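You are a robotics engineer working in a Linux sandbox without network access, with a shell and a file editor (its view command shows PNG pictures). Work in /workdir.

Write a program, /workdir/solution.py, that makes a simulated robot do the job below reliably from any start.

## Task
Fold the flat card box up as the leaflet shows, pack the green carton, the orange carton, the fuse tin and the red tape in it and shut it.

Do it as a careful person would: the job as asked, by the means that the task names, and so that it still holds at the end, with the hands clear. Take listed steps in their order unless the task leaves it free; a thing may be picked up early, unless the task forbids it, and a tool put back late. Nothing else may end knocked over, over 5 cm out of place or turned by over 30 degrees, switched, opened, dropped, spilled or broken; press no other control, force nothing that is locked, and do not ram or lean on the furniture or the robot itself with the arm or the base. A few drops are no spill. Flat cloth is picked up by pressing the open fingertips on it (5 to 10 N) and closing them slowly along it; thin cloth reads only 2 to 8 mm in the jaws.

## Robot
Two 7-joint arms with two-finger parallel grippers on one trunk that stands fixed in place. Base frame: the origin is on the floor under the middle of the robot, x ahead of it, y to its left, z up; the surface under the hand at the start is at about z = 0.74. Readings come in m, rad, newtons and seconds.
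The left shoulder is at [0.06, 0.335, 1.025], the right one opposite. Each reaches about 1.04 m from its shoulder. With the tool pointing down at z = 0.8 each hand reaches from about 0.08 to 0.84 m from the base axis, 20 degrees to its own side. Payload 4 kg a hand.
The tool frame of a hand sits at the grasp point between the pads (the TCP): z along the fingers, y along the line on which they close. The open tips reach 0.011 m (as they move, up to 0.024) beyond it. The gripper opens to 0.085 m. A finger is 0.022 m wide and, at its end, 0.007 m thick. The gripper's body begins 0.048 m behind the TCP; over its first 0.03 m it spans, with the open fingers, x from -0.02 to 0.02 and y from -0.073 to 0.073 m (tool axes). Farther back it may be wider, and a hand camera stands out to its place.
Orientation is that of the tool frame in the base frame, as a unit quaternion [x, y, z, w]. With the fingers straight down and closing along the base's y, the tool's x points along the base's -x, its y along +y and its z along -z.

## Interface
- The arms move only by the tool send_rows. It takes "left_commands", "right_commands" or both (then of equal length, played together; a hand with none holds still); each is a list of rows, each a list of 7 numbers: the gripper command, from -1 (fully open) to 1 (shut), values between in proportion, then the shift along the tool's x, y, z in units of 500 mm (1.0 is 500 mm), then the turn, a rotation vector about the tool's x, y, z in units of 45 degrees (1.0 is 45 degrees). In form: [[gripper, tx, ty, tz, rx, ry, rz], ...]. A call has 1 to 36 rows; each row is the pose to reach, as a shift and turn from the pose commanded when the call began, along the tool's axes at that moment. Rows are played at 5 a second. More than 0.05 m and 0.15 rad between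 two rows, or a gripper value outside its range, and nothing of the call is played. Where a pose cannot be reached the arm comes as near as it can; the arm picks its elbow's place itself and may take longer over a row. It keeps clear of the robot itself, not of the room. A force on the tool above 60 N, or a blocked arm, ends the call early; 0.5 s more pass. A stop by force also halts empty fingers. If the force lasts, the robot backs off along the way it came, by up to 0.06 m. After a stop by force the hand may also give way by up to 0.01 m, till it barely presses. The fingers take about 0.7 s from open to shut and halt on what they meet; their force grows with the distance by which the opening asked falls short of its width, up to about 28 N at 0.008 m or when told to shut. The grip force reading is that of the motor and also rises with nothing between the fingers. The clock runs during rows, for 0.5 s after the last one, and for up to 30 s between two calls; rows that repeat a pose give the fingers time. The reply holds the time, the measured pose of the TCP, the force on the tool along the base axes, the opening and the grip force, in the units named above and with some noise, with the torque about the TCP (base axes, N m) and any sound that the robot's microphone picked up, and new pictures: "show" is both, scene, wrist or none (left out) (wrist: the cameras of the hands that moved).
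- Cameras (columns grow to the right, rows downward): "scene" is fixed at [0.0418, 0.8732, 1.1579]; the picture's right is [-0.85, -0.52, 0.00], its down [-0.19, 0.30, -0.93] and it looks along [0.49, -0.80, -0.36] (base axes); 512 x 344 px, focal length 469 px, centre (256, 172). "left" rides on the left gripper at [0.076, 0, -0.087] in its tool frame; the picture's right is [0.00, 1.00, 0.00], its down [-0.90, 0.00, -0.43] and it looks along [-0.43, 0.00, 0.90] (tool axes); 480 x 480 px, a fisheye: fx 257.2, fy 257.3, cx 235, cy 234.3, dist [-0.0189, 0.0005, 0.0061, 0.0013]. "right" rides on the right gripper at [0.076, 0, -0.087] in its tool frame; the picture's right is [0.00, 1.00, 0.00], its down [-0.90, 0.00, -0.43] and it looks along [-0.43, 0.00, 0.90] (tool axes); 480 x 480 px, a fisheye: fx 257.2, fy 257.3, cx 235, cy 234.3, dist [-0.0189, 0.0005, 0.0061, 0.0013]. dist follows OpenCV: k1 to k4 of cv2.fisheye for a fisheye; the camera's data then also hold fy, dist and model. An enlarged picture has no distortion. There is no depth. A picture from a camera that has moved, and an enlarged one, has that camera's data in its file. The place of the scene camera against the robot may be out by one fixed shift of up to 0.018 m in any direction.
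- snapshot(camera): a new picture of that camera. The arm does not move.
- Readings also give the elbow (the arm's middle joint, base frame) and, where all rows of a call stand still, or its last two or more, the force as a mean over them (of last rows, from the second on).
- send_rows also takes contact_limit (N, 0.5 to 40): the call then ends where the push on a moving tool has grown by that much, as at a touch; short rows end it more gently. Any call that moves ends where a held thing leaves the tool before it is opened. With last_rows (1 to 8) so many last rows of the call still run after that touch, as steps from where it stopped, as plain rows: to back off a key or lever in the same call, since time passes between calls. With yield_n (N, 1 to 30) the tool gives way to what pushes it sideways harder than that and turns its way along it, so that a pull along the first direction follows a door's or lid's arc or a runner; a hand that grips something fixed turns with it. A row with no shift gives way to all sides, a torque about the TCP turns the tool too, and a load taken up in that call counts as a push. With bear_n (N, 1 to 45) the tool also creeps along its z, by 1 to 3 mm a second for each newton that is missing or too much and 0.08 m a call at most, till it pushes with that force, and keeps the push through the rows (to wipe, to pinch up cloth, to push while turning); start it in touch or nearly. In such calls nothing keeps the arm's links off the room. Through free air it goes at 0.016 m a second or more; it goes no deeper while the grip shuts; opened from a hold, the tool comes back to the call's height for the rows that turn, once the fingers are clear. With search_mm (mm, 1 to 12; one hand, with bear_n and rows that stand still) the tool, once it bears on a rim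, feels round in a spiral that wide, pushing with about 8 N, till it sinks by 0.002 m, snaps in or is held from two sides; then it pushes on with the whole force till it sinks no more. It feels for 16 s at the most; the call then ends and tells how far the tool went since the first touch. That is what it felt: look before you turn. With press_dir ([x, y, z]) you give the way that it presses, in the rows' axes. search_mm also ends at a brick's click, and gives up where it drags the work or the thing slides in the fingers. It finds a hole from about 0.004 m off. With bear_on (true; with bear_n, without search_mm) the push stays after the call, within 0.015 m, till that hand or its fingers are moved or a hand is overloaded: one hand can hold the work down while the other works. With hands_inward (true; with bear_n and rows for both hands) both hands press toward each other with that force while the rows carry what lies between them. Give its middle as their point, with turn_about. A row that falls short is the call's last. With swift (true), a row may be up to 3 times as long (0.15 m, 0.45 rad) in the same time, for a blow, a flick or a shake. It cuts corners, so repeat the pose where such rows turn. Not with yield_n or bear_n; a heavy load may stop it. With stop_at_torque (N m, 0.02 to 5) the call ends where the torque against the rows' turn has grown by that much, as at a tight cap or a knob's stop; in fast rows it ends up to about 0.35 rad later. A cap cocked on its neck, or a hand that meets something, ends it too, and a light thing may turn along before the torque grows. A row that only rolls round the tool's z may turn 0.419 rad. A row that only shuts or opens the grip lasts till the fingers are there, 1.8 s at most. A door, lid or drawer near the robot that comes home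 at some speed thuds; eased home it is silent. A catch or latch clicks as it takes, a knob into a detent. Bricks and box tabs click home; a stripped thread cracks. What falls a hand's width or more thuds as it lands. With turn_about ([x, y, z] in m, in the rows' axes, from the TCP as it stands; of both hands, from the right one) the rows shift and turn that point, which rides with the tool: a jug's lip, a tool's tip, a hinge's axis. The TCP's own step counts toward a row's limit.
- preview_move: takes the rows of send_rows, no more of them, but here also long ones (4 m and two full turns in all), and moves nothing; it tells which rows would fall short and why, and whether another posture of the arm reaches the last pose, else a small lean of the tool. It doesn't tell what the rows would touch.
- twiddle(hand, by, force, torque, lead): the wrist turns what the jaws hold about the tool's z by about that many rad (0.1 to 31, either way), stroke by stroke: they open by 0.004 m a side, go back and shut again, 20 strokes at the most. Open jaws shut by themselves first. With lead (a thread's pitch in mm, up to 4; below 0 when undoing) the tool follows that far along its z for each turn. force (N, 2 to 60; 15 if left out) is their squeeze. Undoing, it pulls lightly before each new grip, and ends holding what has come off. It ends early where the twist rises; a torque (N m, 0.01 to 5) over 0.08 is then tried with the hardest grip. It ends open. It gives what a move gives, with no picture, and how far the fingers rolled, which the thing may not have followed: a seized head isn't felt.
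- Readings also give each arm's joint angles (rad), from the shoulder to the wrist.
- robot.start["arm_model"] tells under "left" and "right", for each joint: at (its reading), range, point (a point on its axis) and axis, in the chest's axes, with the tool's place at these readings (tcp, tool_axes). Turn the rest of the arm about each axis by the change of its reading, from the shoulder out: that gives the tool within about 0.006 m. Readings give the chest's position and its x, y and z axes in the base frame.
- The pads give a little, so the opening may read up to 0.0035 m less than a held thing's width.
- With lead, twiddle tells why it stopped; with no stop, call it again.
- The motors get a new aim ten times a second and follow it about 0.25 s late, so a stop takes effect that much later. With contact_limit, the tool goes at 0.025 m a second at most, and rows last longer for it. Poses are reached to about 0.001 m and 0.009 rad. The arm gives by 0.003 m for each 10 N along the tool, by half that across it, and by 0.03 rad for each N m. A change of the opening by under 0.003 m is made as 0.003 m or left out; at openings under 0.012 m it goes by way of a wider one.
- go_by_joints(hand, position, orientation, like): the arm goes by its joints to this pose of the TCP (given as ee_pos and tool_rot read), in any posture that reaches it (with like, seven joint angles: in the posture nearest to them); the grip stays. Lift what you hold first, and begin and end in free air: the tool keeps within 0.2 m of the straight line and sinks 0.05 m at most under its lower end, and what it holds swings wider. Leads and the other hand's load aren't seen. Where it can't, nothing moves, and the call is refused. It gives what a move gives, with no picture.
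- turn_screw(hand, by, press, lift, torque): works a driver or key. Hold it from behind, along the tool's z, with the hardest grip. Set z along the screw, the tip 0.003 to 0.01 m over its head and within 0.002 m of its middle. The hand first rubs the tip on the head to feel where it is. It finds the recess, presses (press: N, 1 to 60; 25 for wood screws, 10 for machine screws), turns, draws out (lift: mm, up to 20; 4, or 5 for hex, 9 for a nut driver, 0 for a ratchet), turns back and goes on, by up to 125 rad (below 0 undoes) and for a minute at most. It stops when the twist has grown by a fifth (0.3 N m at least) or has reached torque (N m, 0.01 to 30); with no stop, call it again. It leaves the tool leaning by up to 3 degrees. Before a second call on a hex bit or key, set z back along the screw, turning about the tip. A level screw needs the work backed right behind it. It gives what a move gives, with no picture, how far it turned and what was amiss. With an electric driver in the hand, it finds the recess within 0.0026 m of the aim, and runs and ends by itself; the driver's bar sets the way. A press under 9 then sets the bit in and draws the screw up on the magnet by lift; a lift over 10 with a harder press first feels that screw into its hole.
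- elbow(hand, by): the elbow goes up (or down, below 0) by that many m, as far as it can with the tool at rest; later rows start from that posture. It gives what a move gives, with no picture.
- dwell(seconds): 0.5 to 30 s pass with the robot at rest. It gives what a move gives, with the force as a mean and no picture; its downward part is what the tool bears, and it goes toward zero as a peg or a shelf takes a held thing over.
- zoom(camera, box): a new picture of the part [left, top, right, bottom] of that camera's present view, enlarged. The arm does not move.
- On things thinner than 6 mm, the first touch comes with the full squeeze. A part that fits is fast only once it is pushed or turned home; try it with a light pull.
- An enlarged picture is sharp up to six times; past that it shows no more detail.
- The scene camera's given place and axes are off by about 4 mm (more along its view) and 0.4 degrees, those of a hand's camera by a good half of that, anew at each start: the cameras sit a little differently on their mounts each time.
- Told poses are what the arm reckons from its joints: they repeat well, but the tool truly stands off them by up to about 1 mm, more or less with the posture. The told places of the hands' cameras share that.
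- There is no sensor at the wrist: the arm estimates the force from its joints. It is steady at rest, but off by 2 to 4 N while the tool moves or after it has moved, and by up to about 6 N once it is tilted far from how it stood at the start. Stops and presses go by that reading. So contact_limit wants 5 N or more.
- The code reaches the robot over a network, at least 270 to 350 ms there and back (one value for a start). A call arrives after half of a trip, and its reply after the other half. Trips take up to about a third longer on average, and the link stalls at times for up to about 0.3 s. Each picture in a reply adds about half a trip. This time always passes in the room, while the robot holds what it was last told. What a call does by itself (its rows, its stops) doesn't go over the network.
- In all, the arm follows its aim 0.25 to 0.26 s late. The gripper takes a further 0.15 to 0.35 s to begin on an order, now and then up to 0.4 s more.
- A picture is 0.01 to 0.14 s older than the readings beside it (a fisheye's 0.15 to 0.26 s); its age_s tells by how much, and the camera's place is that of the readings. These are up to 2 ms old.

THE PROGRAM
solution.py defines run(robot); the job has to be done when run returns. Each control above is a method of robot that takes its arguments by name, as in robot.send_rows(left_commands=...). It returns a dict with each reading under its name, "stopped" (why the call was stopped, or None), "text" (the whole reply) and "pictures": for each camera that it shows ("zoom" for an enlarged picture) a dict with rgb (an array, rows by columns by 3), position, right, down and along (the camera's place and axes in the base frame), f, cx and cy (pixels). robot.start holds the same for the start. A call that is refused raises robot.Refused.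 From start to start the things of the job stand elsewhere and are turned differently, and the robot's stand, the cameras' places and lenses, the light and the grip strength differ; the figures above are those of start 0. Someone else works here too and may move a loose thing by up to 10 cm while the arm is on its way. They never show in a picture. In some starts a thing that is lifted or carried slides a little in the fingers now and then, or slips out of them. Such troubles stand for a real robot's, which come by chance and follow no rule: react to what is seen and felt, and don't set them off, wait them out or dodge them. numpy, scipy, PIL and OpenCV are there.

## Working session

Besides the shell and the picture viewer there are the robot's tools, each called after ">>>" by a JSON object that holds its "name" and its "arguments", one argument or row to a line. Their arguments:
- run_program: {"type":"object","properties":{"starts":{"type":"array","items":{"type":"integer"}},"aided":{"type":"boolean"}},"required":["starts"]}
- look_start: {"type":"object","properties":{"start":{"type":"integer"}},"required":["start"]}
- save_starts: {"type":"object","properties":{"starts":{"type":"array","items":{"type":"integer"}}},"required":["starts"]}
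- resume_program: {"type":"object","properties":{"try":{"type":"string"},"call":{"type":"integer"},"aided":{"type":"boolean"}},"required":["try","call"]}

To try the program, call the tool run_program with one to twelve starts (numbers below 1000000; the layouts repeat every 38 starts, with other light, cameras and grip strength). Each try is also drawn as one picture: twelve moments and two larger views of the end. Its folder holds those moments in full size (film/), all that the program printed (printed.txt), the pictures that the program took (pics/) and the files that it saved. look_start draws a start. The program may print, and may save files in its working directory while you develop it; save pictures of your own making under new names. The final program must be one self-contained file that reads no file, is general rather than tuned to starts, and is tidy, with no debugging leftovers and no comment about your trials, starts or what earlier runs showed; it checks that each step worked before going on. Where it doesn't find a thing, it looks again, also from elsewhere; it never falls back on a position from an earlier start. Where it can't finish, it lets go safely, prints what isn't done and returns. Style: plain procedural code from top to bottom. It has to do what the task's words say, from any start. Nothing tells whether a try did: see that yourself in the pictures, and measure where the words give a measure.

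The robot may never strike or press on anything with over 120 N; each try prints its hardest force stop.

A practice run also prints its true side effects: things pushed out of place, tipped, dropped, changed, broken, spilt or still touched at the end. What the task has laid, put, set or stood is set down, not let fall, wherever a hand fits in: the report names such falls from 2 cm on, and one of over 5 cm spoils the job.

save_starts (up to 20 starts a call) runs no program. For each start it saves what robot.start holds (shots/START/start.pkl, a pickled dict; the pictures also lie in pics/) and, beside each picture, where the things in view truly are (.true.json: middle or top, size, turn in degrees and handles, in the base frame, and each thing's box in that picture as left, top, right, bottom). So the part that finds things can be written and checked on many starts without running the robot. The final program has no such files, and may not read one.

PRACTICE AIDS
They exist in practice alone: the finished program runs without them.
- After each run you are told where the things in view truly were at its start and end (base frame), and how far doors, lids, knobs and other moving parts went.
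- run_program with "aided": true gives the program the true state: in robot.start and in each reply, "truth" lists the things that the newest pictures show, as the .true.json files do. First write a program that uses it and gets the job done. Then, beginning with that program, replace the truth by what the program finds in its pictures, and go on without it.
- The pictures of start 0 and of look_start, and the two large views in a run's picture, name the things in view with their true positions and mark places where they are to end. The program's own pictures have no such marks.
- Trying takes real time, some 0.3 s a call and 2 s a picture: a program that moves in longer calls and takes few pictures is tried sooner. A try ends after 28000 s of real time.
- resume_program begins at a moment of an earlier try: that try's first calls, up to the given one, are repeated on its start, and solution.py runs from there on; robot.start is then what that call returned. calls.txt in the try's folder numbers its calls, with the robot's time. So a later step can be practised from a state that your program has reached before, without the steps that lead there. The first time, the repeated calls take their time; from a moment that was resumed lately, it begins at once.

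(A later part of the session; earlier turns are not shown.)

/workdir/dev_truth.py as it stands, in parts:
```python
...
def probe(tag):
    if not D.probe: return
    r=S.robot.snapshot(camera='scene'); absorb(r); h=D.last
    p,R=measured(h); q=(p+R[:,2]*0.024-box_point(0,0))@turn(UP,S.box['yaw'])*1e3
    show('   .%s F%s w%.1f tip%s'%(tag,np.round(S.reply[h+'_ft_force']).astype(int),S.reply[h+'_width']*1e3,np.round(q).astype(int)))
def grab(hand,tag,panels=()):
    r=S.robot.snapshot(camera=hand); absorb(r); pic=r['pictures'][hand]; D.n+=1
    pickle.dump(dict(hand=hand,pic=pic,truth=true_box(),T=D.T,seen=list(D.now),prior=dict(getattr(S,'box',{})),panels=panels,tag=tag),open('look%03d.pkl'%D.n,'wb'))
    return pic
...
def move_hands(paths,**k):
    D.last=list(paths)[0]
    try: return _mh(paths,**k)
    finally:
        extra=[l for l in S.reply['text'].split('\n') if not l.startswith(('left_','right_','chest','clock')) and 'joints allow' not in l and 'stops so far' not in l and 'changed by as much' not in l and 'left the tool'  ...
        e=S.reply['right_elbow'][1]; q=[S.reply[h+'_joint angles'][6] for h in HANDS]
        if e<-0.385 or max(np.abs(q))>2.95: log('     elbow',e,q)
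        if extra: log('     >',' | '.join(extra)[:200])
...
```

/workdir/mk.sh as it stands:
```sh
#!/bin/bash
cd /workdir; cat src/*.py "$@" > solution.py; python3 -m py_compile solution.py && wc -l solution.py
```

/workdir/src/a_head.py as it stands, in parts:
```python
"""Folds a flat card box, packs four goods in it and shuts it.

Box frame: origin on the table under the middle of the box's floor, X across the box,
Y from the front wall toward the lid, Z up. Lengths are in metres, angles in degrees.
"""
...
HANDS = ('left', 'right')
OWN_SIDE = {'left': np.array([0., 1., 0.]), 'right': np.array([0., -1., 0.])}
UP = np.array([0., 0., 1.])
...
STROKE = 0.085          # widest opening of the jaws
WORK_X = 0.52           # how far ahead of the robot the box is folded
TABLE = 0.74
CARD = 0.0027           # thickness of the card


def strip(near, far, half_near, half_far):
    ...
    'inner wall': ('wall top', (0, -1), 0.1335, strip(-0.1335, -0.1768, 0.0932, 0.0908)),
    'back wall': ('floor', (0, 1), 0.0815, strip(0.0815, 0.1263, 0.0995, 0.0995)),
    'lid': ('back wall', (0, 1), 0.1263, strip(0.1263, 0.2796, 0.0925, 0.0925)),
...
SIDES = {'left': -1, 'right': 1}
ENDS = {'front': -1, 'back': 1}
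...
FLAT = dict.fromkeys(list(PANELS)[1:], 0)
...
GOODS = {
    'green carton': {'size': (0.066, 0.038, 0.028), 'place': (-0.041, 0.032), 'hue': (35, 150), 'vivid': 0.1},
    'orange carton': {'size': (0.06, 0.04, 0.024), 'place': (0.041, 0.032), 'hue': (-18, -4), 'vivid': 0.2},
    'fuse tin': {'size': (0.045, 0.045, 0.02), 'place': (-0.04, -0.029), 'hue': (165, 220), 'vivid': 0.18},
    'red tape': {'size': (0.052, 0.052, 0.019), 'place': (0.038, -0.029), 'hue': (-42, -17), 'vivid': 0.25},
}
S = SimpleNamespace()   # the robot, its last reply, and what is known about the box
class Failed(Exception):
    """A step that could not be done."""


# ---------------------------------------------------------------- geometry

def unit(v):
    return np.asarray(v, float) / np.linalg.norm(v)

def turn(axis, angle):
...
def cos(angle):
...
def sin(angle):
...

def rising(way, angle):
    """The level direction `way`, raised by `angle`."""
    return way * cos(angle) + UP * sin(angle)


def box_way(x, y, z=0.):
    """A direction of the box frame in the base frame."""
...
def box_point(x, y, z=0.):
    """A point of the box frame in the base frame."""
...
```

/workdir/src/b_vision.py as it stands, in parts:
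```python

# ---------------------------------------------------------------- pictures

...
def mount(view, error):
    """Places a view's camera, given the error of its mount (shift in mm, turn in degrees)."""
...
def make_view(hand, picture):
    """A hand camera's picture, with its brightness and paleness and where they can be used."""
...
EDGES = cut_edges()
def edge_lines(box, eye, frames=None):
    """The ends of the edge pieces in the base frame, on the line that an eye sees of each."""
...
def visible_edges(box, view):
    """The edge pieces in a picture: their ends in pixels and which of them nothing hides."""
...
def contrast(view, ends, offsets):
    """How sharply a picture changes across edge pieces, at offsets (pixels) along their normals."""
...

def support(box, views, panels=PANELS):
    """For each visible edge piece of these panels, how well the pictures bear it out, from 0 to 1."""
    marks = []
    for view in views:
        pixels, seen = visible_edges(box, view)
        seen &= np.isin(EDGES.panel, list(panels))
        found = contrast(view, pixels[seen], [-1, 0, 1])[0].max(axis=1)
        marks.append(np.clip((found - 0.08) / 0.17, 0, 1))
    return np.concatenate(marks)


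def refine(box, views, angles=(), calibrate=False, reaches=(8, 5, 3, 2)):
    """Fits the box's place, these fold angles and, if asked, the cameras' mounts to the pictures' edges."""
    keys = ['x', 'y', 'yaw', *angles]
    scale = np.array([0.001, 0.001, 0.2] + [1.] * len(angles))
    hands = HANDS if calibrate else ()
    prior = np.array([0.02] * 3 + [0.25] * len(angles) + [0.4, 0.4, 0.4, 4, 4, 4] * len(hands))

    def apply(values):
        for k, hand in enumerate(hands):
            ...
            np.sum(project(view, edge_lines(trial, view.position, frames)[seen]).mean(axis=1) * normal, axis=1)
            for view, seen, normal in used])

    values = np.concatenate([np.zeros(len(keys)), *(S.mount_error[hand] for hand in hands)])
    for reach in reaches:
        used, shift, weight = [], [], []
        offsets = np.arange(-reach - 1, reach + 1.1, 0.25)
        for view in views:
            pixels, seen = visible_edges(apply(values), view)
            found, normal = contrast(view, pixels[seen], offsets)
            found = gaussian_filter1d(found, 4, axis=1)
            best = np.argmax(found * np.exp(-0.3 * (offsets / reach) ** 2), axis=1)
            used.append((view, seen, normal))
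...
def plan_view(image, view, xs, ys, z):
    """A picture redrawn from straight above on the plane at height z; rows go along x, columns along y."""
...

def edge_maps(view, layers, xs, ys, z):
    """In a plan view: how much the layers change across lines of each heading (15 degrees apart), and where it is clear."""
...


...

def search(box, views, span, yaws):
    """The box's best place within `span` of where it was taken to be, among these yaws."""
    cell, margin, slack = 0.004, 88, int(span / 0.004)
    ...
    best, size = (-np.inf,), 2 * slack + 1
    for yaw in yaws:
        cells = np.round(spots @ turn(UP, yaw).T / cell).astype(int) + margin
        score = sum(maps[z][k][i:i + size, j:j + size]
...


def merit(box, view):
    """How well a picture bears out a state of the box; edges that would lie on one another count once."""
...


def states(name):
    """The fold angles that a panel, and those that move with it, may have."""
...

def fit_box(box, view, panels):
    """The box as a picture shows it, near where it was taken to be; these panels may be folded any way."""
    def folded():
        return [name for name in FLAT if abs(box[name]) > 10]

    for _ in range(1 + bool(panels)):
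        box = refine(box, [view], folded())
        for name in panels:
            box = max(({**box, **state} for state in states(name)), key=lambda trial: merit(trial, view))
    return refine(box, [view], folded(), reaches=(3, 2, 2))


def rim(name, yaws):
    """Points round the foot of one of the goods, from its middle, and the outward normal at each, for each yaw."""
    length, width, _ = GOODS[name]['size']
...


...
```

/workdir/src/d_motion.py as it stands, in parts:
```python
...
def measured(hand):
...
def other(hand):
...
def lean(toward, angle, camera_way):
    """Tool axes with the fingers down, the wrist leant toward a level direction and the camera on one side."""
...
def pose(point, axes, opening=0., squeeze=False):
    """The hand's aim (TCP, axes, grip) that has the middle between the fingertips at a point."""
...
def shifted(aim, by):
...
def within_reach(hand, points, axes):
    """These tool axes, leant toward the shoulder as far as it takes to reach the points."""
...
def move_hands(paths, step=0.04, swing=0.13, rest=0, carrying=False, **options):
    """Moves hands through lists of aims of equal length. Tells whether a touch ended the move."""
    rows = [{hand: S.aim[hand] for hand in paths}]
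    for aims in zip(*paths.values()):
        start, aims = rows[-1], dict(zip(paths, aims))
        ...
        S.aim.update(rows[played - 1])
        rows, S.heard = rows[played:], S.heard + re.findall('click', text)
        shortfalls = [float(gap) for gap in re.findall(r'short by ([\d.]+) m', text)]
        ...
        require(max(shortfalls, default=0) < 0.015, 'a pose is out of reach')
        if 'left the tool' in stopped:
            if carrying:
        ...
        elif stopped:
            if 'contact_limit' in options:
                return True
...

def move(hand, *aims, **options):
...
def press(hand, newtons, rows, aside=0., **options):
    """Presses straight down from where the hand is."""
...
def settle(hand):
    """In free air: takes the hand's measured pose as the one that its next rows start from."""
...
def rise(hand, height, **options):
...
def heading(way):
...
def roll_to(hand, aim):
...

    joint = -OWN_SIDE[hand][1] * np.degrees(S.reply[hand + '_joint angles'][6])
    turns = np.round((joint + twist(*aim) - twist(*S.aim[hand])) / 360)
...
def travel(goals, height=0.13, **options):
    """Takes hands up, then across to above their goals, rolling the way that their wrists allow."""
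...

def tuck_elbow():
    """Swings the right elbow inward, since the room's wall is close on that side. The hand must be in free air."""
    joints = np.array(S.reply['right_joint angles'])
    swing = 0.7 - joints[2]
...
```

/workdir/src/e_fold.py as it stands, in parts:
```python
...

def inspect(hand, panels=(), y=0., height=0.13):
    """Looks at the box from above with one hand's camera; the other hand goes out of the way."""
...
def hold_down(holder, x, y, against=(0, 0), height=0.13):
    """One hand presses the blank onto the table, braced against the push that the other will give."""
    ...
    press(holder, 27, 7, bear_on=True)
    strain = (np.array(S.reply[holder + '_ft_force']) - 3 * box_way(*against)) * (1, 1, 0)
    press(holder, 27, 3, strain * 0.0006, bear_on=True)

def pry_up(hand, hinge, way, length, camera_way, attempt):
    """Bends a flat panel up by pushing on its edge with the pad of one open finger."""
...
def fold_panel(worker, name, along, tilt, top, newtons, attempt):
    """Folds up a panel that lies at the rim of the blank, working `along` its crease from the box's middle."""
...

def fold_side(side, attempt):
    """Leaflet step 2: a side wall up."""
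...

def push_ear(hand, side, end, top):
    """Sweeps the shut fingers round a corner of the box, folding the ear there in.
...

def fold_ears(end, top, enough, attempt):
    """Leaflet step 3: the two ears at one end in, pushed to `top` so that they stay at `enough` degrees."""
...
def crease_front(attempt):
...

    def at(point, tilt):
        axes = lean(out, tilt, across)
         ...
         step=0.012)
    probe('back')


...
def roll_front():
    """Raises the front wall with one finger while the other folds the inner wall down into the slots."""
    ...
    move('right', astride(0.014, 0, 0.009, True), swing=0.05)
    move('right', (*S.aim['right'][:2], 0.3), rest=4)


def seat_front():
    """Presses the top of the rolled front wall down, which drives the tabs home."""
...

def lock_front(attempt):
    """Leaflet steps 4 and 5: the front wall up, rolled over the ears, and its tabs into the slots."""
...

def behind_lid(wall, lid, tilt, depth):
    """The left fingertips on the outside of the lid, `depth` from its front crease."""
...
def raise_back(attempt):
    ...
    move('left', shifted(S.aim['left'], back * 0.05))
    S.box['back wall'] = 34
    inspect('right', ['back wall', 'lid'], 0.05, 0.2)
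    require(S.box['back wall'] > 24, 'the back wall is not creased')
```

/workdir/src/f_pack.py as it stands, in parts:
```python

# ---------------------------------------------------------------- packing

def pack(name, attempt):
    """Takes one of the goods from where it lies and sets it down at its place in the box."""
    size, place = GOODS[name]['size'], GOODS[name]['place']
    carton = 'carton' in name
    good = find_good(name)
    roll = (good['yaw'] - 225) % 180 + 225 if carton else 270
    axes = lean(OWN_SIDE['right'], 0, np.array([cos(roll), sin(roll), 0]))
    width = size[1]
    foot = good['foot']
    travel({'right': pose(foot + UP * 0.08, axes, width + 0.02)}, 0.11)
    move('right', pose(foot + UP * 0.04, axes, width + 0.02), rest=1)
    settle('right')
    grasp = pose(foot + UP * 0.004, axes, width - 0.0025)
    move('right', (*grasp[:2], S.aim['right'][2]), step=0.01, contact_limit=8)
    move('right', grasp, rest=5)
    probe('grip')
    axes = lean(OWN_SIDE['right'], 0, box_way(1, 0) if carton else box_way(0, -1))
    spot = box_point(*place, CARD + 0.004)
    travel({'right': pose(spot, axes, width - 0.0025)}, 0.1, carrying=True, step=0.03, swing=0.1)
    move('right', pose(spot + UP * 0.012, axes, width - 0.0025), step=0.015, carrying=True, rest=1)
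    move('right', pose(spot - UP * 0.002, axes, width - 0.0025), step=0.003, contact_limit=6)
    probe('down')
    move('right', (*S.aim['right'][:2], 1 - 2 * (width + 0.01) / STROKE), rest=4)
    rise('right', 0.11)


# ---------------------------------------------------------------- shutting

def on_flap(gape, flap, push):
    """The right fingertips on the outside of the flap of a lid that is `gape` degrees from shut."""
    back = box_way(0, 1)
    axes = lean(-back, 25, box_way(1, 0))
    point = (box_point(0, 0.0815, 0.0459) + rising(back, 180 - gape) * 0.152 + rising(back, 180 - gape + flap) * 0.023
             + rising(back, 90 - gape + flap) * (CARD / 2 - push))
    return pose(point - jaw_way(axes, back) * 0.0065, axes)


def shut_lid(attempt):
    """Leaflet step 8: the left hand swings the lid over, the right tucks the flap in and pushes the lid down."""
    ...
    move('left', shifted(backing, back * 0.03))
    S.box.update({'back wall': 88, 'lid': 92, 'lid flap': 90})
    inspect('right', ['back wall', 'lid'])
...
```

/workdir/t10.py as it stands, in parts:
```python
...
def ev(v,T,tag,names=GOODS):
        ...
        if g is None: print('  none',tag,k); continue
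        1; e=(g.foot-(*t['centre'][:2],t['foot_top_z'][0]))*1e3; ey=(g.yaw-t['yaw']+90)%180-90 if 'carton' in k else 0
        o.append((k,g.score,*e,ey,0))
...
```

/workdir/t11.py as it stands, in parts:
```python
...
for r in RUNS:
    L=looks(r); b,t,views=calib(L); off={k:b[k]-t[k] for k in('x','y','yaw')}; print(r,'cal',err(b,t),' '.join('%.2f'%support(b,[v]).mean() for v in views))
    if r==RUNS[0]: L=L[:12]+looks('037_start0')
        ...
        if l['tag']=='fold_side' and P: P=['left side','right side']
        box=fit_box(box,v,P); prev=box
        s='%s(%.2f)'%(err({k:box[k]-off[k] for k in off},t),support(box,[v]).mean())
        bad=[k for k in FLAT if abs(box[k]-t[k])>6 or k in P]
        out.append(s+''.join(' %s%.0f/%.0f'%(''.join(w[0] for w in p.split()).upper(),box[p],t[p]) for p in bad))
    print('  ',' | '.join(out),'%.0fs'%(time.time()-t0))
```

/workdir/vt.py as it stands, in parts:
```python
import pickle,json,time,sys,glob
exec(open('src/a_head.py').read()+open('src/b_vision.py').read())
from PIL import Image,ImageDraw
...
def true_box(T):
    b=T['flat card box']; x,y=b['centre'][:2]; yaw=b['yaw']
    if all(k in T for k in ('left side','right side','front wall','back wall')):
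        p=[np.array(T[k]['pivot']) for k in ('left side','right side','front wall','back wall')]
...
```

```bash
cd /workdir && python3 - <<'E'
b=open('src/b_vision.py').read()
old=b[b.index("def fit_box("):b.index("def rim(")]
new='''def fit_box(box, view, panels):
    """The box as a picture shows it, near where it was taken to be; these panels may be folded any way."""
    loose = [name for panel in panels for name in states(panel)[-1]]
    kept = {name: box[name] for name in FLAT if name not in loose}
    box = refine(box, [view], [name for name in kept if abs(kept[name]) > 10], skipped=loose)
    for _ in range(2):
        box = {**box, **kept}
        for name in panels:
            box = max(({**box, **state} for state in states(name)), key=lambda trial: merit(trial, view))
        box = refine(box, [view], [name for name in FLAT if abs(box[name]) > 10], reaches=(3, 2))
    return {**box, **kept}, support(box, view)


'''
b=b.replace(old,new)
b=b.replace("def refine(box, views, angles=(), calibrate=False, reaches=(8, 5, 3, 2)):","def refine(box, views, angles=(), skipped=(), calibrate=False, reaches=(8, 5, 3, 2)):")
b=b.replace("""            pixels, seen = visible_edges(apply(values), view)
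""","""            pixels, seen = visible_edges(apply(values), view)
            seen &= ~np.isin(EDGES.panel, skipped)
""")
old=b[b.index("def support("):b.index("def refine(")]
new='''def support(box, view):
    """The share of the box's edges that a picture bears out."""
    pixels, seen = visible_edges(box, view)
    found = contrast(view, pixels[seen], [-1, 0, 1])[0].max(axis=1)
    return np.clip((found - 0.08) / 0.17, 0, 1).sum() / max(len(found), 25)


'''
b=b.replace(old,new)
open('src/b_vision.py','w').write(b)
t=open('t11.py').read()
t=t.replace("support(b,[v]).mean()","support(b,v)").replace("box=fit_box(box,v,P)","box,sp=fit_box(box,v,P)").replace("support(box,[v]).mean()","sp").replace("abs(box[k]-t[k])>6 or","abs(box[k]-t[k])>11 or")
open('t11.py','w').write(t)
E
python3 t11.py
```

```text
036_start0 cal 0.5,-0.9,-0.1 1.00 1.00 0.99 1.00 0.99 0.98 0.98 0.95
   -0.5,0.3,-0.0(0.98) | 0.0,-0.2,0.0(0.94) LS93/90 RS6/0 | 0.7,-0.5,0.0(0.88) | -0.3,-0.6,-0.1(0.93) | -0.6,0.6,-0.1(0.83) | 0.2,-0.4,0.0(0.89) LS89/90 RS85/87 | -0.1,0.2,0.1(0.89) | 0.0,-0.0,0.3(0.85) LBE93/94 RBE93/93 | 0.3,-0.8,0.3(0.88) | 0.4,-0.1,-0.2(0.94) LFE89/89 RFE86/86 | 0.6,-0.9,-0.1(0.89) | 0.1,-1.2,0.0(0.92) FW91/89 | 0.5,-0.2,-0.1(0.87) | 0.2,-1.1,0.1(0.92) | 0.4,-0.4,0.2(0.89) | 0.1,0.3,0.0(0.96) LLW97/99 | 0.3,0.1,0.0(0.94) | 0.3,-0.3,0.6(0.94) RLW98/99 | 0.2,-0.1,0.6(0.93) | 0.3,-0.7,-0.3(0.93) LF50/50 | -0.4,-0.3,0.1(0.89) | -0.2,-0.3,-0.3(0.92) BW33/34 11s
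038_start13 cal 1.3,0.2,-0.3 1.00 1.00 0.99 1.00 1.00 0.94 0.98 0.94
   0.4,-0.5,0.2(0.96) | 0.4,0.1,0.0(0.95) LS95/92 RS6/0 | -0.7,0.3,-0.0(0.89) | 0.0,-0.3,-0.1(0.93) | -0.0,-0.6,-0.1(0.81) | 0.4,-0.2,0.2(0.85) LS88/90 RS92/91 | -0.1,-0.6,0.3(0.82) | 0.4,0.2,0.1(0.76) LBE87/88 RBE86/87 | 0.0,-0.8,0.0(0.80) | 0.3,-2.4,0.3(0.87) LFE88/88 RFE93/88 | 0.4,-1.1,0.3(0.84) | 0.4,-2.4,0.3(0.88) FW91/89 | -0.0,-0.7,0.2(0.87) | 0.1,0.1,-0.0(0.90) LBE96/98 RBE96/97 | 0.5,-1.5,0.0(0.78) | 0.3,-2.4,0.2(0.88) | 0.2,-0.8,0.2(0.93) | -0.2,0.5,0.2(0.94) LLW98/100 | 0.2,-1.1,0.4(0.91) | 0.3,0.2,0.1(0.94) RLW97/99 | 0.3,-1.9,0.2(0.89) | -0.1,0.1,0.5(0.91) LF51/50 | 0.1,-0.8,0.1(0.87) | 0.4,-1.3,0.3(0.88) BW33/34 | -0.4,-1.1,0.2(0.80) BW88/87 20s
038_start17 cal -0.4,-0.3,-0.2 1.00 1.00 0.99 0.99 1.00 0.99 0.99 0.99
   0.3,-1.5,-0.0(0.99) | 0.1,0.5,0.1(0.95) LS6/0 RS95/91 | -0.6,0.8,-0.1(0.93) | 0.5,0.4,0.0(0.92) | 0.4,0.6,0.1(0.93) | -0.6,-0.7,-0.0(0.87) LS96/92 RS93/90 | 0.1,1.1,-0.1(0.93) | -0.3,-0.3,0.1(0.69) LS96/84 LBE87/88 RBE86/87 | -0.2,-1.6,0.1(0.77) LS96/84 | -0.0,0.6,-0.1(0.85) LFE91/88 RFE90/88 | -0.4,-1.5,-0.1(0.80) | 0.1,-0.2,-0.1(0.90) FW91/89 | -0.2,0.9,-0.1(0.93) | -0.6,-0.5,0.0(0.92) LBE101/97 RBE96/96 | -0.5,0.4,0.0(0.88) | 0.3,0.1,0.2(0.92) | -0.1,1.0,0.3(0.96) | -0.9,-0.7,-0.1(0.92) LLW98/100 | -0.5,0.1,-0.1(0.91) | -1.5,-0.7,-0.4(0.93) RLW98/100 | -1.0,-0.3,-0.4(0.91) | -1.5,0.1,-0.3(0.89) LF51/49 | 0.2,0.9,0.0(0.94) | -0.4,0.8,-0.4(0.92) BW33/34 | -0.2,5.1,0.0(0.78) BW93/87 13s
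038_start33 cal 0.2,0.2,0.0 0.98 0.99 0.96 1.00 0.98 0.99 1.00 1.00
   -0.2,0.3,0.0(0.99) | 0.3,0.4,-0.2(0.94) LS96/93 RS3/0 | 0.1,0.1,-0.2(0.86) | -0.1,-0.3,-0.0(0.88) | -0.5,0.3,-0.1(0.95) | 0.5,-0.5,-0.0(0.81) LS93/90 RS94/91 | 0.1,0.4,-0.1(0.94) | 0.3,-0.1,-0.0(0.78) LBE89/89 RBE86/88 | 0.7,-1.2,-0.0(0.74) | -0.1,-0.5,-0.1(0.88) LFE90/88 RFE89/88 | 0.3,-1.4,-0.1(0.76) | -0.1,-0.3,-0.1(0.93) FW90/89 | -0.5,-0.1,-0.2(0.90) | 0.7,-0.0,-0.1(0.92) LBE97/98 RBE97/97 | 0.5,0.4,-0.2(0.86) | 0.3,-0.2,-0.0(0.93) | -0.3,0.2,-0.2(0.93) | 0.3,0.3,-0.3(0.94) LLW104/100 | 0.2,-0.2,-0.3(0.94) | 0.7,0.0,0.1(0.92) RLW98/100 | 0.3,-0.6,0.2(0.93) | 0.7,0.7,0.3(0.87) LF50/50 | -0.0,0.0,-0.1(0.91) | -0.1,-0.3,0.1(0.96) BW34/34 | -0.4,2.9,0.2(0.79) BW90/87 10s
```

```bash
cd /workdir && python3 - <<'E'
d=open('src/d_motion.py').read()
old=d[d.index("def tuck_elbow():"):]
new='''def set_jaws(hand, opening):
    move(hand, (*S.aim[hand][:2], 1 - 2 * opening / STROKE), rest=4)


def tuck_elbow():
    """Swings the right elbow inward, since the room's wall is close on that side. The hand must be in free air."""
    joints = S.reply['right_joint angles']
    if joints[2] < 0.6:
        try:
            S.reply = S.robot.go_by_joints(
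                hand='right', position=S.reply['right_ee_pos'], orientation=S.reply['right_tool_rot'],
                like=[1., 0.6, 0.9, 1.5, -0.4, 1.3, joints[6]])
        except S.robot.Refused:
            S.reply = S.robot.elbow(hand='right', by=0.2)
        settle('right')


def overhead(hand, spot, roll=None):
    """The aim from which a hand's camera looks down on the table under a spot."""
    way = OWN_SIDE[hand] if roll is None else level(roll)
    point = spot - way * 0.035
    return pose(point, within_reach(hand, [point], lean(way, 0, way)), STROKE)


def parked(hand, y):
    """Where a hand waits while the other works at this y."""
    y = max(y + OWN_SIDE[hand][1] * 0.33, min(-0.3, y - 0.27))
    return pose(np.array([0.45, y, TABLE + 0.24]), lean(OWN_SIDE[hand], 5, OWN_SIDE[hand]), STROKE)


def hover(hand, spot, roll=None, height=0.13):
    """Takes a hand's camera over a spot; the other hand goes out of the way."""
    y = S.box['y'] if S.box else spot[1]
    travel({other(hand): parked(other(hand), y), hand: overhead(hand, spot, roll)}, height)
    tuck_elbow()


# ---------------------------------------------------------------- looking

def take_view(hand):
    return make_view(hand, S.robot.snapshot(camera=hand)['pictures'][hand])


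def find_blank(views):
    """Whether these pictures show the flat blank anywhere on the table."""
    box = refine(search({**FLAT, 'x': 0.5, 'y': 0.08, 'yaw': 0}, views, 0.26), views)
    found = max(support(box, view) for view in views) > 0.5
    S.box = box if found else None
    return found


def calibrate():
    """Looks at the blank with each camera turned four ways, to learn how the cameras sit on their mounts."""
    views = []
    for hand, y, order in (('left', max(S.box['y'], 0), 1), ('right', min(S.box['y'], 0.1), -1)):
        for roll, height in ((270, 0.2), (330, 0.12), (390, 0.2), (450, 0.12))[::order]:
            hover(hand, np.array([np.clip(S.box['x'], 0.42, 0.54), y, TABLE + height]), roll, 0.1)
            views.append(take_view(hand))
    S.box = refine(S.box, views, calibrate=True)
    return min(support(S.box, view) for view in views) > 0.6


def survey():
    """Finds the blank and the goods."""
    for spot in (None, (0.48, 0.1), (0.45, 0.25), (0.5, -0.05)):
        S.box, S.mount_error = None, {hand: np.zeros(6) for hand in HANDS}
        if spot:
            hover('left', np.array([*spot, TABLE + 0.27]))
        views = [take_view('left')] if spot else [make_view(hand, S.robot.start['pictures'][hand]) for hand in HANDS]
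        if find_blank(views) and calibrate():
            break
    else:
        raise Failed('the flat box is not to be seen')
    S.goods = spot_goods(make_view('right', S.robot.start['pictures']['right']))
    for name in GOODS:
        if name not in S.goods:
            find_good(name)
    S.goods_edge = max(good.foot[1] for good in S.goods.values()) + 0.07


def look_at_box(hand, panels=()):
    """Finds the box in a new picture, and how these panels are folded. Gives the picture, or None if it fails."""
    view = take_view(hand)
    box, sure = fit_box(S.box, view, panels)
    if sure < 0.7:
        moved, sure_moved = fit_box(search(S.box, [view], 0.2), view, panels)
        if sure_moved > sure + 0.1:
            box, sure = moved, sure_moved
    if sure < 0.5:
        return None
    S.box = {**box, 'yaw': (box['yaw'] + 180) % 360 - 180}
    return view


def box_stayed(hand):
    """Takes a last look before a hand goes down, and tells whether the box is still where it was."""
    before = S.box
    require(look_at_box(hand), 'the box is not where it was')
    gap = np.hypot(S.box['x'] - before['x'], S.box['y'] - before['y']) + abs(S.box['yaw'] - before['yaw']) / 600
    if gap < 0.005:
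        S.box.update({key: (S.box[key] + before[key]) / 2 for key in ('x', 'y', 'yaw')})
    return gap < 0.012


def inspect(hand, panels=(), y=0., height=0.13):
    """Looks at the box from above; from higher up and with the other camera if need be."""
    for hand, height in ((hand, height), (hand, 0.25), (other(hand), 0.25)):
        hover(hand, box_point(0, y, height + 0.02), height=min(height, 0.2))
        view = look_at_box(hand, panels)
        if view:
            return view
    raise Failed('the box is not to be seen')


def look_at_goods():
    """Notes the goods that the right hand's camera shows, and gives their names."""
    seen = spot_goods(take_view('right'))
    S.goods.update(seen)
    return set(seen)


def find_good(name):
    """Looks for one of the goods from place after place."""
    y = min(S.box['y'], 0.1)
    for x, y, roll in ((0.45, y - 0.22, 360), (0.52, y - 0.03, 270), (0.4, -0.3, 420), (0.56, -0.25, 300),
                       (0.38, y, 330), (0.58, y, 390)):
        hover('right', np.array([x, y, TABLE + 0.2]), roll)
        if name in look_at_goods():
            return
    raise Failed(f'the {name} is not to be seen')
'''
d=d.replace(old,new)
d=d.replace("""    rows = [{hand: S.aim[hand] for hand in paths}]
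""","""    rows, S.last_hand = [{hand: S.aim[hand] for hand in paths}], list(paths)[-1]
""")
open('src/d_motion.py','w').write(d)

a=open('src/a_head.py').read()
a=a.replace("def rising(","def level(angle):\n    return np.array([cos(angle), sin(angle), 0.])\n\n\ndef rising(")
a=a.replace('''    """A step that could not be done."""
''','''    """A step that could not be done."""


def require(condition, trouble):
    if not condition:
        raise Failed(trouble)
''')
open('src/a_head.py','w').write(a)
b=open('src/b_vision.py').read()
b=b.replace("def search(box, views, span, yaws):\n    \"\"\"The box's best place within `span` of where it was taken to be, among these yaws.\"\"\"","def search(box, views, span):\n    \"\"\"The box's best place within `span` of where it was taken to be, turned any way.\"\"\"").replace("    for yaw in yaws:\n        cells","    for yaw in range(-180, 180, 2):\n        cells")
old=b[b.index("def edge_maps("):b.index("def merit(")]
new='''def search(box, views, span):
    """The box's best place within `span` of where it was taken to be, turned any way."""
    cell, margin, slack = 0.004, 88, int(span / 0.004)
    grid = np.arange(-margin - slack, margin + slack + 1) * cell
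    middle = np.array([box['x'], box['y'], TABLE])
    ends = (edge_lines(box, middle + UP) - middle) @ turn(UP, box['yaw'])
    spots, along = ends.mean(axis=1), ends[:, 1] - ends[:, 0]
    storey = np.round((spots[:, 2] - CARD) / 0.011)
    useful = ~EDGES.on_crease & (storey < 6) & (abs(along[:, 2]) < 0.005)
    maps = {}
    for height in np.unique(storey[useful]):
        total, count = 0, 0.3
        for view in views:
            plans = [plan_view(cv2.GaussianBlur(image, (0, 0), 1.2), view, middle[0] + grid, middle[1] + grid,
                               TABLE + CARD + height * 0.011) for image in (*view.layers, view.clear)]
            clear = cv2.erode(plans.pop(), np.ones((3, 3))) > 0.99
            slopes = [np.gradient(plan) for plan in plans]
            change = [np.hypot(*(dy * cos(a) - dx * sin(a) for dx, dy in slopes)) for a in range(0, 180, 15)]
            total, count = total + np.clip(np.array(change) / 0.15, 0, 1) * clear, count + clear
        maps[height] = [cv2.GaussianBlur(m, (0, 0), 1) - cv2.GaussianBlur(m, (0, 0), 5) for m in total / count]
    best, size = (-np.inf,), 2 * slack + 1
    for yaw in range(-180, 180, 2):
        cells = np.round(spots @ turn(UP, yaw).T / cell).astype(int) + margin
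        slant = np.round((np.degrees(np.arctan2(along[:, 1], along[:, 0])) + yaw) / 15).astype(int) % 12
        score = sum(maps[z][k][i:i + size, j:j + size]
                    for z, k, (i, j, _) in zip(storey[useful], slant[useful], cells[useful]))
        best = max(best, (score.max(), yaw, *np.unravel_index(score.argmax(), score.shape)))
    return {**box, 'x': box['x'] + (best[2] - slack) * cell, 'y': box['y'] + (best[3] - slack) * cell,
            'yaw': best[1]}


'''
b=b.replace(old,new)
open('src/b_vision.py','w').write(b)

e=open('src/e_fold.py').read()
def rep(start,end,new):
    global e
    i=e.index(start); j=e.index(end,i) if end else len(e)
    e=e[:i]+new+e[j:]
rep("def inspect(","def pry_up(",'''def hold_down(holder, x, y, against=(0, 0)):
    """One hand presses the blank onto the table, braced against the push that the other will give."""
    side = OWN_SIDE[holder]
    axes, spot = lean(side, 25, side), box_point(x, y, CARD)
    waiting = pose(spot - side * 0.17 + UP * 0.13, lean(side, -5, -side), STROKE)
    travel({holder: pose(spot + UP * 0.11, axes), other(holder): waiting})
    require(box_stayed(holder), 'the box has moved')
    move(holder, pose(box_point(x, y, CARD + 0.006), axes))
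    press(holder, 27, 7, bear_on=True)
    strain = (np.array(S.reply[holder + '_ft_force']) - 3 * box_way(*against)) * (1, 1, 0)
    press(holder, 27, 3, strain * 0.0006, bear_on=True)


''')
e=e.replace("attempt","effort")
rep("def fold_side(","def push_ear(",'''def side_worker():
    """The hand that can best work on a side wall, as the blank lies."""
    return 'left' if S.box['yaw'] < 8 else 'right'


def fold_side(side, effort):
    """Leaflet step 2: a side wall up."""
    worker = side_worker()
    fold_panel(worker, side + ' side', 0.025 * OWN_SIDE[worker][1], 10, 155, 24 + 6 * effort, effort)


def side_stands(side):
    inspect(side_worker(), [side + ' side'])
    return S.box[side + ' side'] > 82


def slide_box(hand, grasp, camera_way, route):
    """Pinches a standing wall at a point of the box frame and slides the box through places (x, y, yaw)."""
    def at(height, opening):
        return pose(box_point(*grasp, height), lean(box_way(*camera_way), 0, box_way(*camera_way)), opening)

    travel({hand: at(0.1, 0.04), other(hand): parked(other(hand), S.box['y'])})
    require(box_stayed(hand), 'the box has moved')
    move(hand, at(0.07, 0.04), rest=1)
    require(not move(hand, at(0.018, 0.04), step=0.01, contact_limit=10), 'the fingers met the wall from above')
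    move(hand, at(0.018, 0), rest=4)
    require(S.reply[hand + '_width'] > 0.0005, 'the fingers missed the wall')
    path, here = [], np.array([S.box[key] for key in ('x', 'y', 'yaw')])
    for place in route:
        for x, y, yaw in np.linspace(here, place, 2 + int(abs(place[2] - here[2]) / 5))[1:]:
            S.box.update(x=x, y=y, yaw=yaw)
            path.append(at(0.019, 0))
        here = place
    move(hand, *path, at(0.018, 0), step=0.015, swing=0.06, rest=1)
    set_jaws(hand, 0.04)
    inspect(hand)


def place_box():
    """Once a wall stands to hold it by, keeps the box where both hands reach it, its front toward the goods.

    With its front wall up it goes nearer to the goods, which makes room for the work on its lid.
    """
    def is_there():
        return np.hypot(S.box['x'] - WORK_X, S.box['y'] - y) < 0.02 and abs(S.box['yaw']) < 6

    standing = [side for side in SIDES if S.box[side + ' side'] > 75]
    front_up = S.box['front wall'] > 80
    y = max(S.goods_edge + 0.135, 0.04) if front_up else np.clip(S.goods_edge + 0.215, 0.09, 0.15)
    if not standing or S.box['back wall'] > 50 or is_there():
        return
    if front_up:
        slide_box('right', (0, -0.0785), (1, 0), [(WORK_X, y, 0)])
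    else:
        hand, turning = side_worker(), (min(S.box['x'] - 0.02, WORK_X), max(y, S.box['y'] - 0.04))
        slide_box(hand, (SIDES[standing[0]] * 0.0965, 0), (0, OWN_SIDE[hand][1]),
                  [(*turning, S.box['yaw']), (*turning, 0), (WORK_X, y, 0)])
    require(is_there(), 'the box is not where the hands can work on it')


''')
rep("def fold_ears(","    def at(point, tilt):",'''def fold_ears(end, top, enough, effort):
    """Leaflet step 3: the two ears at one end in, pushed to `top` so that they stay at `enough` degrees."""
    worker = 'left' if end == 'back' else 'right'
    hold_down(other(worker), 0, -0.028 * ENDS[end])
    for side in ('right', 'left'):
        if not effort or S.box[f'{side} {end} ear'] < enough + 3:
            push_ear(worker, side, end, top + 5 * effort)


def ears_in(end, top, enough):
    ears = [f'{side} {end} ear' for side in SIDES]
    inspect('left' if end == 'back' else 'right', ears)
    return min(S.box[ear] for ear in ears) >= enough


def crease_front(effort):
    """Rolls the inner wall over with the shut fingers, so that it keeps a bend at the top of the front wall."""
    hold_down('left', 0, 0.025, (0, 0.7))
    out, across = box_way(0, -1), box_way(1, 0)
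    hinge = box_point(0, -0.0815)

''')
e=e.replace("    pry_up('right', box_point(0, -0.1295), out, 0.0483, across, effort)\n","    if S.box['wall top'] < 20:\n        pry_up('right', box_point(0, -0.1295), out, 0.0483, across, effort)\n")
e=e.replace('''    probe('back')
''','''

def front_creased():
    inspect('right', ['front wall'], -0.04)
    return S.box['wall top'] > 48
''')
e=e.replace("    move('right', (*S.aim['right'][:2], 0.3), rest=4)\n","    set_jaws('right', 0.03)\n")
rep("def lock_front(","def behind_lid(",'''def lock_front(effort):
    """Leaflet steps 4 and 5: the front wall up, rolled over the ears, and its tabs into the slots."""
    hold_down('left', 0, 0.025, (0, 0.7))
    S.clicked = False
    roll_front()
    if S.clicked:
        seat_front()


def front_locked():
    inspect('right', ['front wall'])
    return abs(S.box['front wall'] - 90) < 8 and S.box['wall top'] + S.box['inner wall'] > 170


def fold_wing(side, effort):
    """Leaflet step 7: a wing of the lid in."""
    fold_panel('left', side + ' lid wing', 0.215, 10, 160, 15 + 6 * effort, effort)


def wing_in(side):
    inspect('left', [side + ' lid wing'], 0.2)
    return S.box[side + ' lid wing'] > 88


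def fold_flap(effort):
    """Leaflet step 7: the lid's flap, creased only lightly so that its spring will hold the lid shut."""
    fold_panel('left', 'lid flap', 0, 20, 97, 0, effort)


def flap_creased():
    inspect('left', ['lid flap'], 0.2)
    return S.box['lid flap'] > 35


''')
rep("    S.box['back wall'] = 34\n",None,'''

def back_raised():
    inspect('right', ['back wall'], 0.05, 0.2)
    return S.box['back wall'] > 24
''')
open('src/e_fold.py','w').write(e)
d=open('src/d_motion.py').read()
d=d.replace("rows, S.heard = rows[played:], S.heard + re.findall('click', text)","rows, S.clicked = rows[played:], S.clicked or 'click' in text")
open('src/d_motion.py','w').write(d)

f=open('src/f_pack.py').read()
f='''

# ---------------------------------------------------------------- packing

def best_grip(name):
    """The hand's roll and the width across which to take one of the goods, and the room beside it for a finger."""
    good, (length, width, _) = S.goods[name], GOODS[name]['size']
    walls = [box_point(*(sign * np.array(point))) for sign in (-1, 1) for share in np.linspace(-1, 1, 25)
             for point in ((0.0965, 0.08 * share), (0.0965 * share, 0.08))]
    around = np.vstack([walls, *(near.foot + rim(key, [near.yaw])[0][0] for key, near in S.goods.items() if key != name)])
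    if 'carton' in name:
        ways = [(good.yaw, width), (good.yaw + 90, length)]
    else:
        ways = [(roll, width) for roll in sorted(range(-75, 105, 15), key=abs)]
    grips = []
    for roll, across in ways:
        x, y, _ = abs((around - good.foot) @ turn(UP, roll)).T
        grips.append(((roll - 280) % 180 + 280, across, min(y[x < 0.016] - across / 2, default=1)))
    return max(grips, key=lambda grip: min(grip[2], 0.026))


def lower(aim, by):
    """Feels the right hand's way down to an aim and a little farther. Tells how high above the aim it touched."""
    move('right', shifted(aim, UP * by), step=0.015, rest=1, carrying=S.held is not None)
    move('right', shifted(aim, -UP * 0.012), step=0.004, contact_limit=6, carrying=S.held is not None)
    return measured('right')[0][2] - aim[0][2]


def take(name):
    """Grips one of the goods, lightly. Tells the width in the jaws and whether it is held end to end."""
    for _ in range(4):
        if name not in S.goods:
            find_good(name)
        foot, (roll, across, room) = S.goods[name].foot, best_grip(name)
        opening = across + np.clip(room - 0.01, 0.006, min(0.022, STROKE - across))
        axes = lean(level(roll), 0, level(roll))
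        travel({'right': pose(foot + UP * 0.075, axes, opening)}, 0.09)
        move('right', pose(foot + UP * 0.075, axes, opening), rest=1)
        tuck_elbow()
        if name not in look_at_goods():
            del S.goods[name]
        elif np.linalg.norm((S.goods[name].foot - foot)[:2]) < 0.012 and best_grip(name)[2] < room + 0.004:
            break
    else:
        raise Failed(f'the {name} does not stay in sight')
    good = S.goods.pop(name)
    if 'carton' in name:
        axes = turn(UP, (good.yaw - roll + 45) % 90 - 45) @ axes
    foot = np.array([*good.foot[:2], min(good.foot[2], TABLE + 0.008)])
    touch = lower(pose(foot, axes, opening), 0.045)
    require(touch + foot[2] < TABLE + 0.016, f'a finger came down on top of something at the {name}')
    length, width, height = GOODS[name]['size']
    for width in (across, height) if 'carton' in name and across == width else (across,):
        grasp = pose(foot + UP * (touch + 0.004), axes, width - SQUEEZE)
        move('right', (*grasp[:2], S.aim['right'][2]), grasp, rest=5)
        if abs(S.reply['right_width'] - width) < 0.6 * SQUEEZE:
            S.held = grasp
            return width, 'carton' in name and across == length
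    raise Failed(f'the fingers missed the {name}')


def still_held():
    return S.reply['right_width'] > (1 - S.held[2]) * STROKE / 2 + 0.35 * SQUEEZE


def carry_to(aim):
    travel({'right': aim}, 0.085, carrying=True, step=0.03, swing=0.1)
    require(still_held(), 'the thing slipped out of the fingers')


def release():
    opening, S.held = S.reply['right_width'] + 0.009, None
    set_jaws('right', opening)
    rise('right', 0.09)


def pack(name, effort):
    """Takes one of the goods from where it lies and sets it down at its place in the box."""
    def place():
        way = box_way(0, 1) if end_on or 'carton' not in name else box_way(1, 0)
        return pose(box_point(*GOODS[name]['place'], CARD + 0.004), lean(way, 0, way), width - SQUEEZE)

    width, end_on = take(name)
    carry_to(place())
    if not box_stayed('right'):
        carry_to(place())
    require(lower(place(), 0.03) < 0.014, f'something is in the way of the {name}')
    release()


def is_in_box(name):
    """Whether one of the goods was last seen at its place, clear of the lid's flap and wings."""
    if name not in S.goods:
        return False
    good = S.goods[name]
    middle = ((good.foot - box_point(0, 0)) @ turn(UP, S.box['yaw']))[:2]
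    x, y, _ = rim(name, [good.yaw - S.box['yaw']])[0][0].T
    return (np.linalg.norm(middle - GOODS[name]['place']) < 0.016
            and max(abs(x + middle[0])) < 0.087 and max(abs(y + middle[1])) < 0.066)


def packed(name):
    S.goods.update(spot_goods(inspect('right')))
    if name not in S.goods:
        find_good(name)
    return is_in_box(name)
'''+f[f.index("\n\n# ---------------------------------------------------------------- shutting"):].replace("attempt","effort")
i=f.index("    S.box.update({'back wall': 88")
f=f[:i]+'''

def lid_shut():
    inspect('right', ['back wall'], 0, 0.2)
    return S.box['back wall'] + S.box['lid'] > 175
'''
open('src/f_pack.py','w').write(f)
a=open('src/a_head.py').read()
a=a.replace("CARD = 0.0027           # thickness of the card\n","CARD = 0.0027           # thickness of the card\nSQUEEZE = 0.0035        # by how much the opening asked falls short of the width of the goods\n")
open('src/a_head.py','w').write(a)
E
cat > src/g_run.py <<'E'


# ---------------------------------------------------------------- the job

def let_go():
    """After a failure: puts back what is still held, frees the fingers and lifts both hands."""
    for hand in (S.last_hand, other(S.last_hand)):
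        try:
            settle(hand)
            if hand == 'right' and S.held and still_held():
                carry_to(S.held)
                lower(S.held, 0.03)
                release()
            elif S.reply[hand + '_width'] > 0.0005:
                set_jaws(hand, min(S.reply[hand + '_width'] + 0.015, STROKE))
            rise(hand, 0.16, step=0.02)
        except Failed:
            settle(hand)
    S.held = None


def do(act, done, *what):
    """Tries a step, harder each time, until a look at the work shows it done."""
    effort, trouble = 0, 'it did not stay'
    for _ in range(5):
        try:
            place_box()
            act(*what, effort)
            effort = min(effort + 1, 2)
        except Failed as failure:
            trouble = failure
            let_go()
        if done(*what):
            return
    raise Failed(f'{act.__name__.replace("_", " ")} failed: {trouble}')


def fold_box():
    for side in ('left', 'right') if box_point(-0.15, 0)[0] > 0.3 else ('right', 'left'):
        do(fold_side, side_stands, side)
    do(fold_ears, ears_in, 'back', 165, 72)
    do(fold_ears, ears_in, 'front', 165, 76)
    do(crease_front, front_creased)
    do(lock_front, front_locked)
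    do(fold_ears, ears_in, 'back', 180, 88)
    for side in SIDES:
        do(fold_wing, wing_in, side)
    do(fold_flap, flap_creased)
    do(raise_back, back_raised)


def pack_goods():
    for name in [*GOODS, *GOODS]:
        if not is_in_box(name):
            do(pack, packed, name)
    require(all(map(is_in_box, GOODS)), 'not all of the goods lie in the box')


def run(robot):
    S.robot, S.reply, S.box, S.held, S.clicked, S.last_hand = robot, robot.start, None, None, False, 'right'
    S.aim = {hand: (*measured(hand), -1.) for hand in HANDS}
    undone = ['folding the box', 'packing the goods', 'shutting the lid']
    try:
        survey()
        fold_box()
        undone.pop(0)
        pack_goods()
        undone.pop(0)
        do(shut_lid, lid_shut)
        print('The box is folded, packed and shut.')
    except (Failed, robot.Refused) as trouble:
        let_go()
        print(f'Not done: {", ".join(undone)} ({trouble}).')
E
cat > dev.py <<'E'


# ======== development only
import pickle,time
D=SimpleNamespace(T={},now={},n=0,probe=False,tag='',calls=0,keep=True)
def log(*a):
    open('log.txt','a').write(' '.join(str(np.round(x,4)) if isinstance(x,(np.ndarray,float)) else str(x) for x in a)+'\n')
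def absorb(r):
    if r.get('truth'): D.now={t['name'].replace('flat card box ',''):t for t in r['truth']}; D.T.update(D.now)
def true_box():
    T=D.now; b=D.T['flat card box']; x,y=b['centre'][:2]; yaw=b['yaw']
    if all(k in T for k in ('left side','right side','front wall','back wall')):
        p=[np.array(T[k]['pivot']) for k in ('left side','right side','front wall','back wall')]
        x,y=np.mean(p+[b['centre']],0)[:2]; e=unit(p[1]-p[0]); f=unit(p[3]-p[2]); yaw=np.degrees(np.arctan2(e[1]-f[0],e[0]+f[1]))
    return dict(x=x,y=y,yaw=yaw,**{k:D.T[k]['now'] if k in D.T else 0 for k in FLAT})
def short(k): return ''.join(w[0] for w in k.split()).upper() if ' ' in k else k
def berr():
    t=true_box(); return 'e(%.1f,%.1f,%.1f)'%((S.box['x']-t['x'])*1e3,(S.box['y']-t['y'])*1e3,(S.box['yaw']-t['yaw']+180)%360-180)
def show(tag):
    b=true_box(); old=getattr(D,'shown',{}); D.shown=b
    log(tag,' '.join('%s=%.0f'%(short(k),b[k]) for k in FLAT if abs(b[k]-old.get(k,0))>1.5))
def probe(tag):
    if not D.probe: return
    S.robot.snapshot(camera='scene'); h=S.last_hand
    p,R=measured(h); q=(p+R[:,2]*0.024-box_point(0,0))@turn(UP,S.box['yaw'])*1e3
    show('   .%s F%s w%.1f tip%s'%(tag,np.round(S.reply[h+'_ft_force']).astype(int),S.reply[h+'_width']*1e3,np.round(q).astype(int)))
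def take_view(hand):
    pic=S.robot.snapshot(camera=hand)['pictures'][hand]; D.n+=1
    if D.keep: pickle.dump(dict(hand=hand,pic=pic,truth=true_box(),T=D.T,seen=list(D.now),prior=S.box,tag=D.tag,mount=S.mount_error),open('look%03d.pkl'%D.n,'wb'))
    return make_view(hand,pic)
_fb=fit_box
def fit_box(box,view,panels):
    r=_fb(box,view,panels); D.sure.append('%.2f'%r[1]); return r
_lb=look_at_box
def look_at_box(hand,panels=()):
    D.sure=[]; v=_lb(hand,panels); t=true_box()
    names=[n for p in panels for n in states(p)[-1]]
    log('  look%d'%D.n,hand[0],'/'.join(D.sure),berr() if v else 'NOT SEEN','(%.3f,%.3f,%.0f)'%(t['x'],t['y'],t['yaw']) if not panels else '',' '.join('%s%.0f/%.0f'%(short(k),S.box[k],t[k]) for k in names))
    return v
_sg=spot_goods
def spot_goods(view):
    seen=_sg(view); o=[]
    for k,g in seen.items():
        t=D.T.get(k)
        if t: e=(g.foot-(*t['centre'][:2],t['foot_top_z'][0]))*1e3; o.append('%s%.2f(%.0f,%.0f,%.0f%s)%s'%(k[0].upper(),g.score,*e,';%.0f'%((g.yaw-t['yaw']+90)%180-90) if 'carton' in k else '','' if k in D.now else '?'))
    log('  goods%d'%D.n,*o,*['%s-tilt%d'%(k[0].upper(),D.T[k]['tilt']) for k in GOODS if k in D.T and D.T[k]['tilt']>3]); return seen
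_cal=calibrate
def calibrate():
    r=_cal(); log('cal',r,berr(),*[np.round(e,1).tolist() for e in S.mount_error.values()]); return r
_mh=move_hands
def move_hands(paths,**k):
    try: return _mh(paths,**k)
    finally:
        extra=[l for l in S.reply['text'].split('\n') if not l.startswith(('left_','right_','chest','clock')) and 'joints allow' not in l and 'stops so far' not in l and 'changed by as much' not in l and 'left the tool' not in l and l.strip() and not ('contact_limit' in k and 'stop' in l.lower())]
        e=S.reply['right_elbow'][1]; q=[S.reply[h+'_joint angles'][6] for h in HANDS]
        if e<-0.385 or max(np.abs(q))>2.95: log('     elbow',e,q)
        if extra: log('     >',' | '.join(extra)[:200])
_te=tuck_elbow
def tuck_elbow():
    a=S.reply['right_joint angles'][2],S.reply['right_elbow'][1]; c=D.calls; _te()
    if D.calls>c: log('     tuck',a,'->',S.reply['right_joint angles'][2],S.reply['right_elbow'][1])
_lo=lower
def lower(aim,by):
    r=_lo(aim,by); log('   touch %.1f'%(r*1e3),'F',S.reply['right_ft_force'][2],'w%.1f f%.0f'%(S.reply['right_width']*1e3,S.reply['right_finger_force'])); return r
_tk=take
def take(name):
    r=_tk(name); log('   took',r[1] or '','w%.1f f%.0f'%(S.reply['right_width']*1e3,S.reply['right_finger_force']),'roll %.0f'%(heading(S.aim['right'][1][:,0])%360)); return r
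_F=Failed.__init__
def _init(s,*a): log('  FAILED',*a,'call',D.calls); _F(s,*a)
Failed.__init__=_init
_do=do
def do(act,done,*what):
    D.tag=act.__name__; log(act.__name__,*what,'call',D.calls)
    def done2(*w):
        r=done(*w)
        if not r: log('  NOT DONE call',D.calls)
        return r
    _do(act,done2,*what)
class Counter:
    def __init__(s,r): s.r=r; s.start=r.start; s.Refused=r.Refused; absorb(r.start)
    def __getattr__(s,k):
        def f(**a):
            D.calls+=1; r=getattr(s.r,k)(**a); absorb(r); return r
        return f
_run=run
def run(robot):
    _run(Counter(robot)); show('end')
def resume(robot,calls,edge=-0.065,mount=None):
    D.calls=calls; robot=Counter(robot); S.robot=robot; S.goods_edge=edge; D.n=200; S.held=None; S.clicked=False; S.last_hand='right'; S.goods={}
    robot.snapshot(camera='scene'); S.reply=robot.dwell(seconds=0.5)
    S.aim={h:(*measured(h),1. if S.reply[h+'_width']<0.012 else float(np.clip(1-2*S.reply[h+'_width']/STROKE,-1,1))) for h in HANDS}
    S.mount_error={h:np.array(mount[k] if mount else np.zeros(6)) for k,h in enumerate(HANDS)}; S.box=true_box(); show('resume')
E
cat > x1.py <<'E'
def place_box(): pass
def box_stayed(hand): return True
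def inspect(hand,*a):
    hover('right',box_point(0,0,.15)); return take_view('right')
def fold_box():
    S.box.update(yaw=0,x=np.clip(S.box['x'],.42,.55))
def shut_lid(effort): pass
def lid_shut(): return True
E
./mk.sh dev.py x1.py
```

```text
1386 solution.py
```

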